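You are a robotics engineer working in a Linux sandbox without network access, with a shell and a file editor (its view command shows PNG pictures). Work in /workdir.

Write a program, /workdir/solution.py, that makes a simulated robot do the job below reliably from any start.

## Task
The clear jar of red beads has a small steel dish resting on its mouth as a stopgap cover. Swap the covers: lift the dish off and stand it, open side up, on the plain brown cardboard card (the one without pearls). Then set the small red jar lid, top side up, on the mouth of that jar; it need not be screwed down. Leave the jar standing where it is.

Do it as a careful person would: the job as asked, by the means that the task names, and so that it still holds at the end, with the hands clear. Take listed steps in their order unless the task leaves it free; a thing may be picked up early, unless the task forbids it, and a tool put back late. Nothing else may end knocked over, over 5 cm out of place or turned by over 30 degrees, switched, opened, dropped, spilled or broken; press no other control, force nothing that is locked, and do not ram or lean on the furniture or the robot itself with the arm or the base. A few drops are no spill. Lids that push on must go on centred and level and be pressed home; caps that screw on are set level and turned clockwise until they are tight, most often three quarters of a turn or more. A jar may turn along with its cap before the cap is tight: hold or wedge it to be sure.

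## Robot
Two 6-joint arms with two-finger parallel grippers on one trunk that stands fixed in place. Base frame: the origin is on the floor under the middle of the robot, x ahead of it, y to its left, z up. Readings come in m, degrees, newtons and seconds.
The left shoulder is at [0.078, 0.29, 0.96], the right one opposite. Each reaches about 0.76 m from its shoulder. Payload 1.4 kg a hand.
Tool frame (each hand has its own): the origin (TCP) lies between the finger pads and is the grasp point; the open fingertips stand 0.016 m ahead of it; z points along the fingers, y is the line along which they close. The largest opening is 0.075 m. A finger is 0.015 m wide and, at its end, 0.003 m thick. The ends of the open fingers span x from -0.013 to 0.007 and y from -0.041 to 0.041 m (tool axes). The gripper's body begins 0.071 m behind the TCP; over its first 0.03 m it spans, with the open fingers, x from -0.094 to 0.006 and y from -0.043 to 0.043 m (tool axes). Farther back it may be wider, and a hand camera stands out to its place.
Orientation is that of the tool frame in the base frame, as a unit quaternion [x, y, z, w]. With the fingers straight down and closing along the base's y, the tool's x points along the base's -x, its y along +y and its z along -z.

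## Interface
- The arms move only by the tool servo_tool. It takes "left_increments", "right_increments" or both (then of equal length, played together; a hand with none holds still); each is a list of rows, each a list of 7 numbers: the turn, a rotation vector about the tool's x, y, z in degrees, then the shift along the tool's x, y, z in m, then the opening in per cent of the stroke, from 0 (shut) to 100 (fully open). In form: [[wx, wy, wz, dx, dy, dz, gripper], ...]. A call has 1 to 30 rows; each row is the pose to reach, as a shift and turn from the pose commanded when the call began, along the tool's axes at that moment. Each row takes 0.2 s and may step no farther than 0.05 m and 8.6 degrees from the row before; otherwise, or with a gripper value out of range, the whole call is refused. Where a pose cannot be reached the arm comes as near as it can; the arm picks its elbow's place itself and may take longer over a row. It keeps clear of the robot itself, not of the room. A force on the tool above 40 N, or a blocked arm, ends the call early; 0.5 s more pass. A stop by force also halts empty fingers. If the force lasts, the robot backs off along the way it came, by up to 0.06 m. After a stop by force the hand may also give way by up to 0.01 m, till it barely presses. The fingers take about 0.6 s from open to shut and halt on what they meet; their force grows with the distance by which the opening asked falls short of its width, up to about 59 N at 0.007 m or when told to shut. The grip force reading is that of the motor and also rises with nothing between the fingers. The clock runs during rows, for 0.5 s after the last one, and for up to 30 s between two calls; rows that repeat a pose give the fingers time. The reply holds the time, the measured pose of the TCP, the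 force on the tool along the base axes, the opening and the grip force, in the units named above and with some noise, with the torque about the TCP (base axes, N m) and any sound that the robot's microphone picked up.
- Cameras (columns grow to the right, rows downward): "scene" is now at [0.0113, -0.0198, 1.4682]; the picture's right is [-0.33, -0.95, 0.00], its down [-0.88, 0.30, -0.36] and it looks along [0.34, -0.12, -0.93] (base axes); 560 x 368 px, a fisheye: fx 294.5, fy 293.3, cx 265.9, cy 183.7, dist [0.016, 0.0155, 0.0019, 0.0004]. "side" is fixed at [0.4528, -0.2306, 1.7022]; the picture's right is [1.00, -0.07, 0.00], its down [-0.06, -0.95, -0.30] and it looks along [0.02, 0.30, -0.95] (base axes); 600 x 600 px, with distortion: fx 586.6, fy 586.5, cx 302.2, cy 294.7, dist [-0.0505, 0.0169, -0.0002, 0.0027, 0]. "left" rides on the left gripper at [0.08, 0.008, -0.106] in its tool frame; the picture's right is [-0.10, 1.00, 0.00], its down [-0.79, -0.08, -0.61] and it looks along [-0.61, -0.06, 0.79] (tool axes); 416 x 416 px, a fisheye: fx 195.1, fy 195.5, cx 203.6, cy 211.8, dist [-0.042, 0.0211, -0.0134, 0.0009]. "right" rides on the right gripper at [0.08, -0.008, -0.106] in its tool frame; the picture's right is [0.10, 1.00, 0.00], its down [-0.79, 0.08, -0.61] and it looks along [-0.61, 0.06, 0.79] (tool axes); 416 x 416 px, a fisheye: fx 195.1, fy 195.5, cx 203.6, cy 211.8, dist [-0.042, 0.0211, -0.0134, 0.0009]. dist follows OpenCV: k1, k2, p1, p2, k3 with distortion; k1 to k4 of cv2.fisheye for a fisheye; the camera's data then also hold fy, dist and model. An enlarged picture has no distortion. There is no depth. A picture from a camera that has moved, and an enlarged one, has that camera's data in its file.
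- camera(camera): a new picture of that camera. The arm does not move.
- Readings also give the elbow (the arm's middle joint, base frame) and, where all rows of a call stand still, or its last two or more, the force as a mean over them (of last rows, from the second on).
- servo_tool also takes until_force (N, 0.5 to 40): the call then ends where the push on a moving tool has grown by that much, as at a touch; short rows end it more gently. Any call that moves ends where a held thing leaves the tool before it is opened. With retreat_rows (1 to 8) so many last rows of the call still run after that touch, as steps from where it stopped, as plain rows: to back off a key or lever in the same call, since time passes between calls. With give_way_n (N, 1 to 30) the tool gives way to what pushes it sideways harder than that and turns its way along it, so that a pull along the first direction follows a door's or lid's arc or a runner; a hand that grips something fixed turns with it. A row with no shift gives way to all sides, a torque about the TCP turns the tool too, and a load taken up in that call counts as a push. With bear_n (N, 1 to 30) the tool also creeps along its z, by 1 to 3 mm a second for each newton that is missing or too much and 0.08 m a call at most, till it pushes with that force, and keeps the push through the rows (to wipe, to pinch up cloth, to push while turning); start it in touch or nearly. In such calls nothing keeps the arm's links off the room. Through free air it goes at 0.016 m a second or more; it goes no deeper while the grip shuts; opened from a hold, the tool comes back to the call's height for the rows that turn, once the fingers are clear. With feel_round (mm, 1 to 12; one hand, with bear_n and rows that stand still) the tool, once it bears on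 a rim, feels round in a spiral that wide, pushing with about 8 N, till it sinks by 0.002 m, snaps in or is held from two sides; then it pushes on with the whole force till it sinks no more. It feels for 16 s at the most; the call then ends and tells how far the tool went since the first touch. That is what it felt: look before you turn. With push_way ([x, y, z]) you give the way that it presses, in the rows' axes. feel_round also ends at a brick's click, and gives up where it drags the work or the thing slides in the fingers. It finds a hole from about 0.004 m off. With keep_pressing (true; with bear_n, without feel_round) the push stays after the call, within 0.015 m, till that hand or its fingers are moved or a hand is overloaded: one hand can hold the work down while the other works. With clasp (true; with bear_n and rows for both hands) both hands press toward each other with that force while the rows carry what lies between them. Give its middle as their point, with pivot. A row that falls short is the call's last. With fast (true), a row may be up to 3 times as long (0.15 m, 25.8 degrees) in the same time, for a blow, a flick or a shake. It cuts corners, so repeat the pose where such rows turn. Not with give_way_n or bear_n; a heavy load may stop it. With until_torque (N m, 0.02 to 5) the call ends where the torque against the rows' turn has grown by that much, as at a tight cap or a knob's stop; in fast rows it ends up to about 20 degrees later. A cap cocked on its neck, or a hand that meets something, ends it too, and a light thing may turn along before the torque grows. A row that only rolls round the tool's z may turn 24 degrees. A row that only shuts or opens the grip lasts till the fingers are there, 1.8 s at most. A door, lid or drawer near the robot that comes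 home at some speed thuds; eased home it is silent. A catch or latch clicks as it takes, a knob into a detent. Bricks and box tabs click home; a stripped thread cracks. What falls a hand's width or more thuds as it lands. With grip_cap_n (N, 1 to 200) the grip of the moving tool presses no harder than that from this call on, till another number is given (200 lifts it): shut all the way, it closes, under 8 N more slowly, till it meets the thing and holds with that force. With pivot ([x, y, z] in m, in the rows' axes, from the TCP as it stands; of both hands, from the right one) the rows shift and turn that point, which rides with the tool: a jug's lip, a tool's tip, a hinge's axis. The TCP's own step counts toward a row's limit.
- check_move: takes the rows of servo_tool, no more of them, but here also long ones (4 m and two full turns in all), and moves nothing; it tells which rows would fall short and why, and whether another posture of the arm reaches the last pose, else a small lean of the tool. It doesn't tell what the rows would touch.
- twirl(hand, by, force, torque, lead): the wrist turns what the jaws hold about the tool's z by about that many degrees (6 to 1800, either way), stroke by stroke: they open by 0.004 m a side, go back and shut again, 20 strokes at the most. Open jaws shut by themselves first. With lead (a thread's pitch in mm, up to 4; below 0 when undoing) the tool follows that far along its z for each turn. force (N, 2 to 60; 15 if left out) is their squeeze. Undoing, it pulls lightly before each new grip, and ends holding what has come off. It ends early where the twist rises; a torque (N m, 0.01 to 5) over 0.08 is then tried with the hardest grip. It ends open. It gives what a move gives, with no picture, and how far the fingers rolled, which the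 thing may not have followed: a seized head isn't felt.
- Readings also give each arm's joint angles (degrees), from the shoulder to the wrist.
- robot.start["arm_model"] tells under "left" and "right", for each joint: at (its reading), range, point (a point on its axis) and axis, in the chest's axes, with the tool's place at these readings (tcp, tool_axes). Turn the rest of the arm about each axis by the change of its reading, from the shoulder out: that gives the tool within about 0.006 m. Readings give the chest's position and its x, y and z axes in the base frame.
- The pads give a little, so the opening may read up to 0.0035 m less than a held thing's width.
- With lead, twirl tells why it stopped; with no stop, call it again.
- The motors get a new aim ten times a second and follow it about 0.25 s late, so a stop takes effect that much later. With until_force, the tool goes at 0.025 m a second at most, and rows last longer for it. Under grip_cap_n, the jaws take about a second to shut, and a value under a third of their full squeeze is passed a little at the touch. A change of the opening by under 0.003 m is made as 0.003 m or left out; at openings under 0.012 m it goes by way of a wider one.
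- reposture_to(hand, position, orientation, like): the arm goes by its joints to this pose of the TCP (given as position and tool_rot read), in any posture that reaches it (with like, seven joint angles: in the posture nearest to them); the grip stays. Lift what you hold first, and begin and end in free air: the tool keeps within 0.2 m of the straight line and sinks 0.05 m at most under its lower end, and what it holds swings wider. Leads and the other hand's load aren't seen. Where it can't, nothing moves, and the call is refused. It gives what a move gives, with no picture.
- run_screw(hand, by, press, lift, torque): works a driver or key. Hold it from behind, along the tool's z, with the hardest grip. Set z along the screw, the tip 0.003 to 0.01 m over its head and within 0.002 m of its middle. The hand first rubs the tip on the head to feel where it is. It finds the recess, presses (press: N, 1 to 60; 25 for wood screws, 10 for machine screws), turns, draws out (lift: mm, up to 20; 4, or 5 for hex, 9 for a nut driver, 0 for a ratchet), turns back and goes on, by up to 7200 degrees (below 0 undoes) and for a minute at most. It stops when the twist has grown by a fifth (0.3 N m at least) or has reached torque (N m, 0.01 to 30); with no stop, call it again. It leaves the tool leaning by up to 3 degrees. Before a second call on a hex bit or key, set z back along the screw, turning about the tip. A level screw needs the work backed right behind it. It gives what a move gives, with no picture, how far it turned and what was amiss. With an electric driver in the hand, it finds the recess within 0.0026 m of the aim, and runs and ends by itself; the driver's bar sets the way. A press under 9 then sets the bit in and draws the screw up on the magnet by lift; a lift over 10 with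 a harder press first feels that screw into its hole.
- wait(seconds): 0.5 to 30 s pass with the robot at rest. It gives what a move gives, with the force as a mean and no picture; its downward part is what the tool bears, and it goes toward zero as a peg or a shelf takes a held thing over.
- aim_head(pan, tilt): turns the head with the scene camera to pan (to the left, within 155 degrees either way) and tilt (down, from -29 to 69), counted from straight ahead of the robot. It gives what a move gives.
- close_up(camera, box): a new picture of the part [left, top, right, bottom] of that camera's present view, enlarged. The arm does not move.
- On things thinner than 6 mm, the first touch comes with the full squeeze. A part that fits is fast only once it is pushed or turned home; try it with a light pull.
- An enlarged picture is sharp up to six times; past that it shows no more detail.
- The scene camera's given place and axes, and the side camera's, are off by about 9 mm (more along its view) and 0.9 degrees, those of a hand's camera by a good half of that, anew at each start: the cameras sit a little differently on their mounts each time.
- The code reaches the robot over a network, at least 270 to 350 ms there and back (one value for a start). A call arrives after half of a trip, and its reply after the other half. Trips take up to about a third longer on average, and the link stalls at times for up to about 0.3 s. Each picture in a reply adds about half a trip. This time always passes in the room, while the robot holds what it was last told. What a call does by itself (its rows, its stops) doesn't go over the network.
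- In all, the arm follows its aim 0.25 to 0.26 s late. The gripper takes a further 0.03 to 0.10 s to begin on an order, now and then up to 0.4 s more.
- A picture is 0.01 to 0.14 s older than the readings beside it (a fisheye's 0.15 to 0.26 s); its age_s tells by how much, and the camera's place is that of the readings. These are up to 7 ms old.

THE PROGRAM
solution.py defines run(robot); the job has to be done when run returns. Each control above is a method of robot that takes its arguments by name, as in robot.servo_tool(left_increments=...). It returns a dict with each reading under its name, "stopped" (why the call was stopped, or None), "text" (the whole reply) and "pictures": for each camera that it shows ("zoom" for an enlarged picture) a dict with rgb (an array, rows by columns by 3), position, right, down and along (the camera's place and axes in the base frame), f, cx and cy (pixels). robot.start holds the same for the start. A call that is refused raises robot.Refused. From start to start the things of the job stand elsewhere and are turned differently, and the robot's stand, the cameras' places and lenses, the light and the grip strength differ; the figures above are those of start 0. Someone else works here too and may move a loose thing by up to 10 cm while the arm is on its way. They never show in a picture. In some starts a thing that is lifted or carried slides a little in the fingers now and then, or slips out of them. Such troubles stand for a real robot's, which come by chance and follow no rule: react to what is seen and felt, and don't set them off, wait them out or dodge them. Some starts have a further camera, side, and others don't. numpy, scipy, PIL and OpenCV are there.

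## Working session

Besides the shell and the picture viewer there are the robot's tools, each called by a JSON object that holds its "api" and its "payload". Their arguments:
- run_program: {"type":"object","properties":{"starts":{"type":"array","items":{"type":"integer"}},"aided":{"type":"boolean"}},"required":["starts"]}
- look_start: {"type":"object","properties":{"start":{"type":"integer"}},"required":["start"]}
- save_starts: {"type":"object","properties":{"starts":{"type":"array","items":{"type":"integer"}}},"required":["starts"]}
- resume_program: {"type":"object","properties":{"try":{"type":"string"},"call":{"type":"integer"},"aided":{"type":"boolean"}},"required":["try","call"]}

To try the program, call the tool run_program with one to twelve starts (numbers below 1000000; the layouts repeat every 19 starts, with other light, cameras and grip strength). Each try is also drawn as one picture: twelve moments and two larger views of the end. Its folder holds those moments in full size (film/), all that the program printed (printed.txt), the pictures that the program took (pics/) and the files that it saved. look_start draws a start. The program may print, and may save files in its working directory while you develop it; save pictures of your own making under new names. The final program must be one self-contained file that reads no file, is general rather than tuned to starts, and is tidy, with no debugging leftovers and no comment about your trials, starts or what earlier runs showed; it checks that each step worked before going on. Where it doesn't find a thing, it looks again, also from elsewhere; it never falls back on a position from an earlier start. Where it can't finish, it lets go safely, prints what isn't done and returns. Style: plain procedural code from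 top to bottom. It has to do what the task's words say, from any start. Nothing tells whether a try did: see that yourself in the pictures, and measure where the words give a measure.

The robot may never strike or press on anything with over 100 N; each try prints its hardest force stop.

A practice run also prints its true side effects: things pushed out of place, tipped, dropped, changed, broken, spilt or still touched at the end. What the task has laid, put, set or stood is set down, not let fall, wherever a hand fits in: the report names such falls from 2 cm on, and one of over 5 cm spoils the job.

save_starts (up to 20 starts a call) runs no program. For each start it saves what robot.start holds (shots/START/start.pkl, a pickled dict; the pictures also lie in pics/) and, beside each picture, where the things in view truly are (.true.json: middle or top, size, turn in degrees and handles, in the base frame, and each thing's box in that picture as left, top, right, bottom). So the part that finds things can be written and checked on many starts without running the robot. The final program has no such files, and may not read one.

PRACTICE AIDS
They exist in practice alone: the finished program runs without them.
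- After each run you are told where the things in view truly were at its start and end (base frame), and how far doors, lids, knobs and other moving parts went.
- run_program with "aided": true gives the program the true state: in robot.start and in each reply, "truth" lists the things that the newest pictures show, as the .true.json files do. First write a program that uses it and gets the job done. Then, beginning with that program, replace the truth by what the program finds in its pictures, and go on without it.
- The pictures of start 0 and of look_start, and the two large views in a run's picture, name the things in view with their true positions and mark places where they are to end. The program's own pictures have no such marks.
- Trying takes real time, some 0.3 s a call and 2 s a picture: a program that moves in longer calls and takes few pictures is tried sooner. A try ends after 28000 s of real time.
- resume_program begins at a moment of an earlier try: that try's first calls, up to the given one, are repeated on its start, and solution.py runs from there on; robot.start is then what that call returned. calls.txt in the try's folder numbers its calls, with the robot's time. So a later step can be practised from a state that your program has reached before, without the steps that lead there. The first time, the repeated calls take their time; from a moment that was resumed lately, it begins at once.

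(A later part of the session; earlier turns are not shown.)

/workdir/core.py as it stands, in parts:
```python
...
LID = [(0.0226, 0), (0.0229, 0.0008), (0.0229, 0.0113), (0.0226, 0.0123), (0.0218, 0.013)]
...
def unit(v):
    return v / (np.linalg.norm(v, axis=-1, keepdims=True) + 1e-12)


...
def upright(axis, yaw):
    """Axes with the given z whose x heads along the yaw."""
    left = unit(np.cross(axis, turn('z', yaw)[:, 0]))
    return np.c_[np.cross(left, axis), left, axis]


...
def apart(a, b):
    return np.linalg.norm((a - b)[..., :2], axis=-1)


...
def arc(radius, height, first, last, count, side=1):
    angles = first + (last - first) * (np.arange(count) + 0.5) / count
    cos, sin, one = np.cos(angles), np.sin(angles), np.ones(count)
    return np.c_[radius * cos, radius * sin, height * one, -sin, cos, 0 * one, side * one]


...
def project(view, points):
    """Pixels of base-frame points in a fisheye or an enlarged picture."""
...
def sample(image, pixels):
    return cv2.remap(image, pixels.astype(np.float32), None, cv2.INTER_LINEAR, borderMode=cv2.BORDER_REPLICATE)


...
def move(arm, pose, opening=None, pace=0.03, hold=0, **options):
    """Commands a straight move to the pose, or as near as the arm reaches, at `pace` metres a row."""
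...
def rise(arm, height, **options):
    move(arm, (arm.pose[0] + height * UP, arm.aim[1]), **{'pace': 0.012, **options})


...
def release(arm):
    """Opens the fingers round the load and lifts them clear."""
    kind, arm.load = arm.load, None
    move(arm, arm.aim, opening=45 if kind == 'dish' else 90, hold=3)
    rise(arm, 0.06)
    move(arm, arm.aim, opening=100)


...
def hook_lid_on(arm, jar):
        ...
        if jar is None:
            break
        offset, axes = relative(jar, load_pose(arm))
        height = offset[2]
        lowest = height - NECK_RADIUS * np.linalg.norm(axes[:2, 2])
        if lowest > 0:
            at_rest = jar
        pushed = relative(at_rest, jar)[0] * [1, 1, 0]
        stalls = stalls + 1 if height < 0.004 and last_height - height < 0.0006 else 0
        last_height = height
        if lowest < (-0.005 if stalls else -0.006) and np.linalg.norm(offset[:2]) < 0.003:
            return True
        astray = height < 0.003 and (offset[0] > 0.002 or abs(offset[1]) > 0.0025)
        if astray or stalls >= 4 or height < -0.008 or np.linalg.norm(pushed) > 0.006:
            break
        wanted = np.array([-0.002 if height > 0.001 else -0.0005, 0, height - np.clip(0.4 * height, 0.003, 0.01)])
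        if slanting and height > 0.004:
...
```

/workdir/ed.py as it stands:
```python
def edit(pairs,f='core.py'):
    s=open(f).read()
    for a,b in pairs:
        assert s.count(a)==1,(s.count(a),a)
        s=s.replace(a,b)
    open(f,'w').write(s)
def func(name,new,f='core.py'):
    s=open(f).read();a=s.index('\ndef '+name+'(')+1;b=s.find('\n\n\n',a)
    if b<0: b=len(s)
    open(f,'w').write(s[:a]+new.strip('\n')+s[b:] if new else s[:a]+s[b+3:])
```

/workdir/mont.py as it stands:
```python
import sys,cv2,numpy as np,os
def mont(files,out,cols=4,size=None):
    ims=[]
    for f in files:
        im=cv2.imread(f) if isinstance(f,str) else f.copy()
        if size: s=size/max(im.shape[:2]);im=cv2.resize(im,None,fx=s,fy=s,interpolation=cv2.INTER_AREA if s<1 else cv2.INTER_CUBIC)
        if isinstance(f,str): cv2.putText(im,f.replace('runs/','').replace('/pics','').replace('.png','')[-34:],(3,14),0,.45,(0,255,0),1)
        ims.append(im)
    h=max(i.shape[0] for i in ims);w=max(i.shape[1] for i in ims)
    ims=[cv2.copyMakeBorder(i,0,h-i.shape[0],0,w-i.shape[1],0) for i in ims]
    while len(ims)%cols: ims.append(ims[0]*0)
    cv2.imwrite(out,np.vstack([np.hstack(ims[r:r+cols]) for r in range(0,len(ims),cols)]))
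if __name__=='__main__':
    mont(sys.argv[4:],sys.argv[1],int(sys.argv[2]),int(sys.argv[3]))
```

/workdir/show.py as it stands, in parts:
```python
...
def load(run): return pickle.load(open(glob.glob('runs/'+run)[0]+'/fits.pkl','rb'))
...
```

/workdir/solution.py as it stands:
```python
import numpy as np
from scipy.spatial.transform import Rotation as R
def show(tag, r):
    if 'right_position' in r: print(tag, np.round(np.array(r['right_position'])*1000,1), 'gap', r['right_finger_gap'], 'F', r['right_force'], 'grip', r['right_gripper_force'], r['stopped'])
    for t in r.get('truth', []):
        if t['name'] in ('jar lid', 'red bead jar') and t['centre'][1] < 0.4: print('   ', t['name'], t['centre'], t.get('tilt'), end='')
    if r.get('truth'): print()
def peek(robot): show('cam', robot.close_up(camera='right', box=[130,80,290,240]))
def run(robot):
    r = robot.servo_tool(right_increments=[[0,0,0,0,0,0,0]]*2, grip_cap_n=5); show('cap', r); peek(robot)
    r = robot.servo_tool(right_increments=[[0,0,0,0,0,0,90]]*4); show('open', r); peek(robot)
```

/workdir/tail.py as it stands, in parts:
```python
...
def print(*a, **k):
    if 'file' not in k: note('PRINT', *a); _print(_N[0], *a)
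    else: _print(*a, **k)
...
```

{"api": "resume_program", "payload": {"try": "034_start233", "call": 100, "aided": true}}

```text
start 233: the program ran to its end; ended at 122 s after 4 calls; force stops 0; side effects: none; picture: runs/041_start233/film.png
truly, at the start (base frame, m): steel dish middle [0.53, 0.033, 0.865], turned 144.0 degrees; plain winding card middle [0.406, 0.098, 0.761], turned -143.0 degrees; jar lid middle [0.599, -0.193, 0.766], turned -45.0 degrees; red bead jar middle [0.53, 0.033, 0.804], turned 144.0 degrees; teal floss middle [0.382, 0.34, 0.761]; teal floss reel middle [0.307, 0.385, 0.786], turned -45.0 degrees; upper front lock middle [0.643, 0.265, 0.831], turned to -0.0 degrees (shut 0.0, open 80.0); lower front lock middle [0.638, 0.259, 0.805], turned to -0.0 degrees (shut 0.0, open 80.0); winder spindle middle [0.29, 0.488, 0.784], turned to 0.0 degrees (shut 0.0, open 360.0); front leg section middle [0.658, 0.281, 0.867], slid to -0.0 (shut 0.0, open 0.15); front leg foot section middle [0.654, 0.275, 0.846], slid to -0.0 (shut 0.0, open 0.15); front tripod leg middle [0.67, 0.294, 0.919], turned to -0.0 degrees (shut -1.0, open 16.0); gold thread reel middle [0.538, 0.431, 0.786], turned -45.0 degrees; front leg brace middle [0.68, 0.303, 0.846], turned to 0.0 degrees (shut -2.0, open 60.0); gold thread middle [0.549, 0.428, 0.76]; tilt lock knob middle [0.687, 0.336, 1.096], turned to 0.0 degrees (shut 0.0, open 120.0)
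truly, at the end (base frame, m): steel dish middle [0.411, 0.096, 0.779], turned 145.0 degrees; plain winding card middle [0.406, 0.098, 0.761], turned -143.0 degrees; jar lid middle [0.529, 0.033, 0.848], turned -20.0 degrees; red bead jar middle [0.529, 0.033, 0.804], turned 143.0 degrees; floss strand middle [0.721, 0.06, 0.76]; tassel floss middle [0.738, 0.035, 0.763]; tassel floss middle [0.739, 0.034, 0.761]; tassel floss middle [0.74, 0.034, 0.762]; tassel floss middle [0.74, 0.036, 0.763]; tassel floss middle [0.743, 0.035, 0.763]; tassel floss middle [0.743, 0.039, 0.763]; tassel floss middle [0.744, 0.04, 0.763]; tassel floss middle [0.746, 0.035, 0.763]; tassel floss middle [0.747, 0.039, 0.763]; tassel floss middle [0.748, 0.035, 0.761]; tassel floss middle [0.752, 0.037, 0.762]
truly, parts that move: upper front lock turns from 0 (shut) to 80 (open) degrees: -0 at the start, -0 to -0 on the way, -0 at the end; lower front lock turns from 0 (shut) to 80 (open) degrees: -0 at the start, -0 to -0 on the way, -0 at the end; winder spindle turns from 0 (shut) to 360 (open) degrees: 0 at the start, 0 to 0 on the way, 0 at the end; front leg section slides from 0 (shut) to 150 (open) mm: -0 at the start, -0 to -0 on the way, -0 at the end; front leg foot section slides from 0 (shut) to 150 (open) mm: -0 at the start, -0 to -0 on the way, -0 at the end; front tripod leg turns from -1 (shut) to 16 (open) degrees: -0 at the start, -0 to -0 on the way, -0 at the end; front leg brace turns from -2 (shut) to 60 (open) degrees: 0 at the start, 0 to 0 on the way, 0 at the end; tilt lock knob turns from 0 (shut) to 120 (open) degrees: 0 at the start, 0 to 0 on the way, 0 at the end
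cap [524.4  41.1 871.6] gap 0.0449 F [-1.3, -1.3, 1.0] grip 7.5 None
    jar lid [0.53, 0.034, 0.852] 5    red bead jar [0.53, 0.033, 0.804] 0
    jar lid [0.53, 0.034, 0.852] 5    red bead jar [0.53, 0.033, 0.804] 0
open [524.3  41.2 871.4] gap 0.0679 F [-3.1, -3.0, -0.1] grip 0.0 None
    jar lid [0.529, 0.033, 0.848] 0    red bead jar [0.529, 0.033, 0.804] 0
    jar lid [0.529, 0.033, 0.848] 0    red bead jar [0.529, 0.033, 0.804] 0
```

```bash
cd /workdir && python - <<'E'
from ed import *
func('release','''def release(arm):
    """Opens the fingers round the load and lifts them clear."""
    kind, arm.load = arm.load, None
    if kind == 'lid':
        move(arm, arm.aim, hold=1, grip_cap_n=5)  # so light a thing can spring away from a firm grip
    move(arm, arm.aim, opening=45 if kind == 'dish' else 90, hold=3)
    rise(arm, 0.06)
    move(arm, arm.aim, opening=100)
''')
E
cp core.py solution.py; cp core.py core_v8.py
grep -E "PRINT|PICK " runs/032_start5/notes.txt | cut -c1-130; n=$(grep -m1 "held up" runs/032_start5/notes.txt | cut -d' ' -f1); awk -v n=$n '$1>=n-12 && $1<=n' runs/032_start5/notes.txt | grep -v " fit " | cut -c1-140
python - <<'E'
import pickle,glob,numpy as np,cv2
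from core import *
from mont import mont
rows=[]
for d in sorted(glob.glob('runs/02[178]_*')+glob.glob('runs/03[0-5]_*')):
    try: F=pickle.load(open(d+'/fits.pkl','rb'))
    except Exception: continue
    for i,e in enumerate(F):
        if e['kind']=='lid' and e['who'].startswith('sight') and e['share']>.7 and e['k']=={} and e['reach']<.02:
            if e['pose'][0][2]<0.8: rows.append((d,i,e['view'],e['pose']))
pickle.dump(rows,open('lids.pkl','wb'));print(len(rows))
E
```

```text
0 PRINT fault ('cock', 0.004, 0.003)
16 PICK dish left [533.6  43.8 848. ] yaw -28 tilt 37 grip [20.4 34.9 37.1] ease 50
68 PICK lid right [ 605.5 -185.6  760. ] yaw 12 tilt 38 grip [ 6.8  0.  17.7] ease 59
109 PRINT the lid does not sit level and down on the neck
120 PICK lid left [589.9 117.6 760. ] yaw -79 tilt 47 grip [ 8.   0.  16.5] ease 35
272 PRINT the left hand is held up by something
302 PICK lid left [593.3 120.5 760. ] yaw -69 tilt 47 grip [ 8.   0.  16.5] ease 47
492 PRINT the left hand is held up by something
523 PICK lid left [598.6 119.9 760. ] yaw -68 tilt 47 grip [ 8.   0.  16.5] ease 44
609 PRINT the left hand is held up by something
640 PICK lid left [601.9 123.8 760. ] yaw -68 tilt 47 grip [ 8.   0.  16.5] ease 43
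688 PRINT the left hand is held up by something
710 PRINT Not done: the dish is on the card, but the lid is not on the jar.
260 OFFSET [-2.4  1.1  3.3] lid tilt [-6.5 -0.4] jar [-1.5 -0. ] grip [ 5.5 -0.2 18.2]
261   move move l at [521.8  31.  872.1] by [ 1.2 -0.7 -2.3] lead [-1.4  0.2 -7.9] gap 44.6 elb 91
262 OFFSET [-1.8  0.3  1.7] lid tilt [-6.5 -0.5] jar [-1.5 -0. ] grip [ 5.6 -0.2 17.9]
263   move move l at [523.   30.  872.6] by [ 2.2 -0.6 -0. ] lead [ -2.8   0.8 -11.4] gap 44.6 elb 91
264 OFFSET [-0.1  0.2  2.3] lid tilt [-7.  -0.5] jar [-1.5 -0. ] grip [ 5.5 -0.2 18.2]
265   move move l at [524.   29.1 873.3] by [ 2.1 -1.   0.2] lead [ -5.1   2.4 -15.1] gap 44.6 elb 92
266 OFFSET [-2.9  0.   3. ] lid tilt [-8.5 -0.4] jar [-0.3 -0.6] grip [ 6.8 -0.4 16. ]
267   move move l at [525.6  28.2 873.7] by [ 2.4 -0.8 -0.2] lead [ -6.1   2.9 -18.5] gap 44.6 elb 92
268 OFFSET [-2.7  0.1  3.5] lid tilt [-9.9 -0.7] jar [ 0.6 -0.9] grip [ 6.8 -0.4 16.2]
269   move move l at [527.5  27.4 874.6] by [ 2.9 -0.8  0.3] lead [ -7.6   3.5 -22.4] gap 44.6 elb 92
270 OFFSET [-2.4  0.1  4.2] lid tilt [-11.6  -0.7] jar [ 1.6 -1.3] grip [ 6.5 -0.4 16.4]
271   move move l at [530.4  25.6 875.9] by [ 4.  -1.6  0.8] lead [-10.3   5.2 -26.7] gap 44.6 elb 92
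272 OFFSET [-2.8 -0.1  5.4] lid tilt [-14.7  -1.2] jar [ 3.6 -2.1] grip [ 6.4 -0.4 16.7]
272 PRINT the left hand is held up by something
456
```

```bash
cd /workdir && cat t8.py | head -30; cat > t14.py <<'E'
import pickle,numpy as np,cv2
from core import *
from mont import mont
rows=pickle.load(open('lids.pkl','rb'))
U=[];D=[];ims=[]
for d,i,view,pose in rows:
    down = '032_start5' in d and apart(pose[0],np.array([.6,.12,0]))<.05
    g=np.linspace(-.024,.024,49);u,v=np.meshgrid(g,g)
    s=unit((pose[0]-view['position'])*[1,1,0]);ax=upright(pose[1][:,2],np.degrees(np.arctan2(s[1],s[0])))
    px=project(view,pose[0]+np.stack([v,u,0*u+.013],-1)@ax.T)
    p=sample(view['rgb'],px)
    (D if down else U).append((d,i,p))
for d,i,p in D[::2]+U[::9]:
    ims.append(cv2.resize(np.clip(p[:,:,::-1]*1.3,0,255).astype(np.uint8),(98,98)))
print(len(D),len(U));mont(ims,'pics/m.png',16,96)
E
python t14.py
```

```text
import glob,pickle,numpy as np,cv2
from core import *
def hollow(view,pose):
    far=np.arctan2(*((pose[0]-view['position'])@pose[1])[1::-1])
    red=view['rgb'].mean(2).astype(np.float32)
    rim,within=(sample(red,project(view,pose[0]+arc(radius,0.013,far-.8,far+.8,24)[:,:3]@pose[1].T)[None]) for radius in (0.021,0.016))
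    return np.median(within/(rim+1))
up=[];dn=[]
for f in sorted(glob.glob('runs/01[2356]_*/fits.pkl')):
    for i,e in enumerate(pickle.load(open(f,'rb'))):
        if e['kind']=='lid' and e['share']>.7 and e['who'].startswith('sight') and e.get('truth'):
            (dn if e['truth'].get('tilt',0)>90 else up).append((round(float(hollow(e['view'],e['pose'])),2),f[5:17],i,e['reach']))
print(len(up),sorted(up)[:12]);print(len(dn),sorted(dn)[::-1][:22])
25 431
```

View /workdir/pics/m.png

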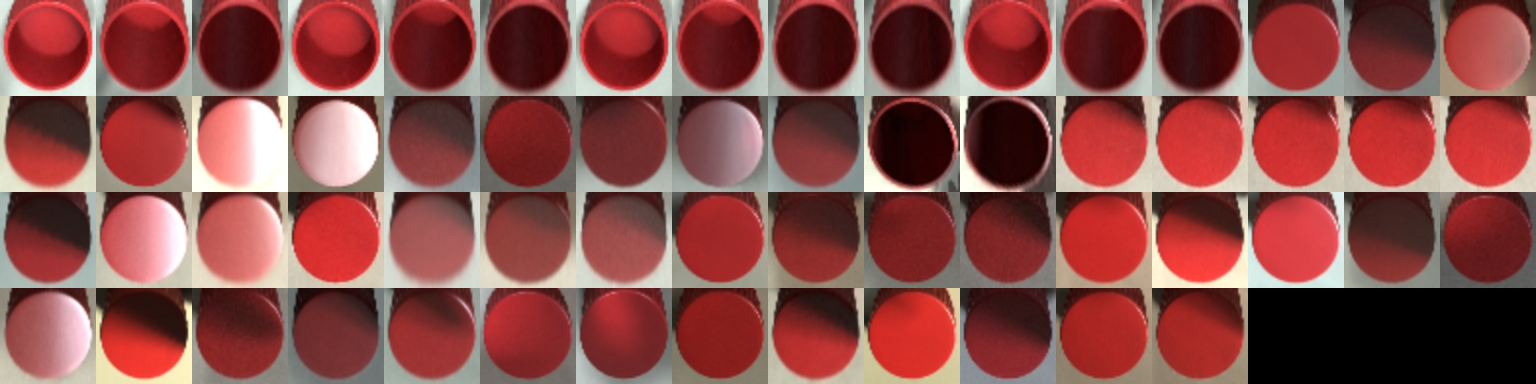

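```bash
cd /workdir && cat > t15.py <<'E'
import pickle,glob,numpy as np,cv2
from core import *
def hollow(view,pose):
    far=np.arctan2(*((pose[0]-view['position'])@pose[1])[1::-1])
    rings=np.stack([arc(radius,LID[-1][1],far-.8,far+.8,24)[:,:3] for radius in (0.021,0.017)])
    rim,within=sample(view['rgb'],project(view,pose[0]+rings@pose[1].T)).mean(2)
    return np.median(within/(rim+1))
R={}
for d in sorted(glob.glob('runs/01[2356]_*')+glob.glob('runs/02[178]_*')+glob.glob('runs/03[0-5]_*')):
    try: F=pickle.load(open(d+'/fits.pkl','rb'))
    except Exception: continue
    for i,e in enumerate(F):
        if e['kind']=='lid' and e['who'].startswith('sight') and e['share']>.7 and e['pose'][0][2]<.8:
            h=e['view']['position'][2]-e['pose'][0][2]
            R.setdefault('high' if h>.13 else 'mid' if h>.07 else 'low',[]).append((round(float(hollow(e['view'],e['pose'])),2),d[5:].replace('_start',':')))
for k,v in R.items():
    v.sort();print(k,len(v),' '.join('%s(%s)'%a for a in v if a[0]<.93)[:1500])
E
python t15.py
```

```text
mid 351 0.06(016:17) 0.07(016:17) 0.07(016:17) 0.07(016:17) 0.08(016:17) 0.08(016:17) 0.08(016:17) 0.08(016:17) 0.08(016:17) 0.09(016:17) 0.12(027:165) 0.12(027:165) 0.12(027:165) 0.12(027:165) 0.12(027:165) 0.12(027:165) 0.27(016:14) 0.27(016:14) 0.27(016:14) 0.28(016:14) 0.29(016:14) 0.29(016:14) 0.29(016:14) 0.29(016:14) 0.29(016:14) 0.29(016:14) 0.29(016:14) 0.3(016:14) 0.3(016:14) 0.31(016:14) 0.31(016:14) 0.55(032:5) 0.55(032:5) 0.55(032:5) 0.55(032:5) 0.55(032:5) 0.56(032:5) 0.56(032:5) 0.57(032:5) 0.62(016:17) 0.63(016:17) 0.65(016:17) 0.75(016:17) 0.75(016:17) 0.75(016:17) 0.76(016:17) 0.8(032:6) 0.85(027:146) 0.87(012:0) 0.9(013:33) 0.9(021:122) 0.91(012:10) 0.91(013:23) 0.91(015:1) 0.91(030:152) 0.91(030:190) 0.92(012:10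) 0.92(013:23) 0.92(015:11) 0.92(015:11) 0.92(015:11) 0.92(015:13) 0.92(033:11) 0.92(033:11)
low 331 0.07(016:17) 0.24(027:165) 0.25(027:165) 0.32(027:165) 0.36(027:165) 0.38(027:165) 0.4(027:165) 0.41(027:165) 0.47(032:5) 0.49(032:5) 0.49(032:5) 0.51(032:5) 0.52(027:165) 0.52(032:5) 0.54(032:5) 0.55(021:132) 0.55(021:132) 0.55(032:5) 0.55(032:5) 0.56(032:5) 0.57(032:5) 0.57(032:5) 0.57(032:5) 0.58(032:5) 0.58(032:5) 0.59(032:5) 0.6(021:132) 0.64(032:5) 0.7(021:132) 0.73(032:5) 0.76(033:18) 0.78(033:18) 0.78(033:18) 0.78(033:18) 0.79(012:10) 0.79(013:33) 0.79(030:190) 0.8(013:33) 0.8(032:6) 0.81(012:0) 0.81(012:10) 0.81(030:190) 0.82(012:0) 0.82(012:0) 0.82(012:10) 0.82(021:114) 0.82(027:146) 0.82(027:146) 0.82(030:152) 0.82(030:152) 0.82(030:190) 0.82(032:6) 0.83(012:0) 0.83(013:34) 0.83(021:114) 0.83(027:146) 0.83(027:146) 0.83(027:146) 0.83(030:152) 0.83(032:8) 0.84(021:122) 0.84(021:122) 0.84(021:131) 0.84(027:146) 0.84(027:146) 0.84(030:152) 0.84(030:228) 0.84(032:8) 0.85(013:34) 0.85(021:114) 0.85(027:146) 0.85(028:143) 0.85(030:171) 0.85(030:190) 0.85(030:209) 0.86(012:0) 0.86(015:13) 0.86(016:13) 0.86(021:131) 0.86(028:141) 0.86(030:209) 0.86(030:228) 0.86(031:149) 0.87(015:5) 0.87(021:122) 0.87(021:124) 0.87(021:131) 0.87(028:184) 0.87(028:184) 0.87(030:209) 0.87(030:209) 0.87(030:228) 0.88(012:10) 0.88(012:13) 0.88(012:13) 0.88(012:13) 0.88(013:33) 0.88(015:14) 0.88(021:131) 0.88(028:184) 0.88(032:13) 0.88(032:6) 0.88(033:14) 0.89(012:0) 0.89(015:13) 0.89(015:14) 0.89(015:17) 0.89(015:5) 0.89(016:14) 0.89(016:14) 0.89(016:5) 0.89(027:150) 0.89(028:141) 0.89(028:141
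high 149 0.06(016:17) 0.06(016:17) 0.07(016:17) 0.31(016:14) 0.32(016:14) 0.32(016:14) 0.32(016:14) 0.33(016:14) 0.34(016:14) 0.34(016:14) 0.34(016:14) 0.35(016:14) 0.35(016:14) 0.36(016:14) 0.36(016:14) 0.59(016:17) 0.6(016:17) 0.6(032:5) 0.65(016:17) 0.67(032:5) 0.68(032:5) 0.69(032:5) 0.7(016:17) 0.74(016:17) 0.8(021:114) 0.82(028:133) 0.82(030:133) 0.83(021:121) 0.83(028:133) 0.86(021:122) 0.87(021:124) 0.87(033:18) 0.88(016:17) 0.88(028:141) 0.88(030:152) 0.9(028:203) 0.9(030:171) 0.9(030:209) 0.91(021:121) 0.91(028:133) 0.91(028:143) 0.91(031:140) 0.91(032:13) 0.92(027:165) 0.92(028:165) 0.92(030:228)
```

```bash
cd /workdir && python - <<'E'
from ed import *
edit([("stalls = stalls + 1 if height < 0.004 and last_height - height < 0.0006 else 0","stalls = stalls + 1 if (stalls or height < 0.004) and last_height - height < 0.0006 else 0")])
E
cp core.py solution.py; cp core.py core_v8.py; diff core_v7.py core.py
```

```text
700a701,702
>     if kind == 'lid':
>         move(arm, arm.aim, hold=1, grip_cap_n=5)  # so light a thing can spring away from a firm grip
829c831
<         stalls = stalls + 1 if height < 0.004 and last_height - height < 0.0006 else 0
---
>         stalls = stalls + 1 if (stalls or height < 0.004) and last_height - height < 0.0006 else 0
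```

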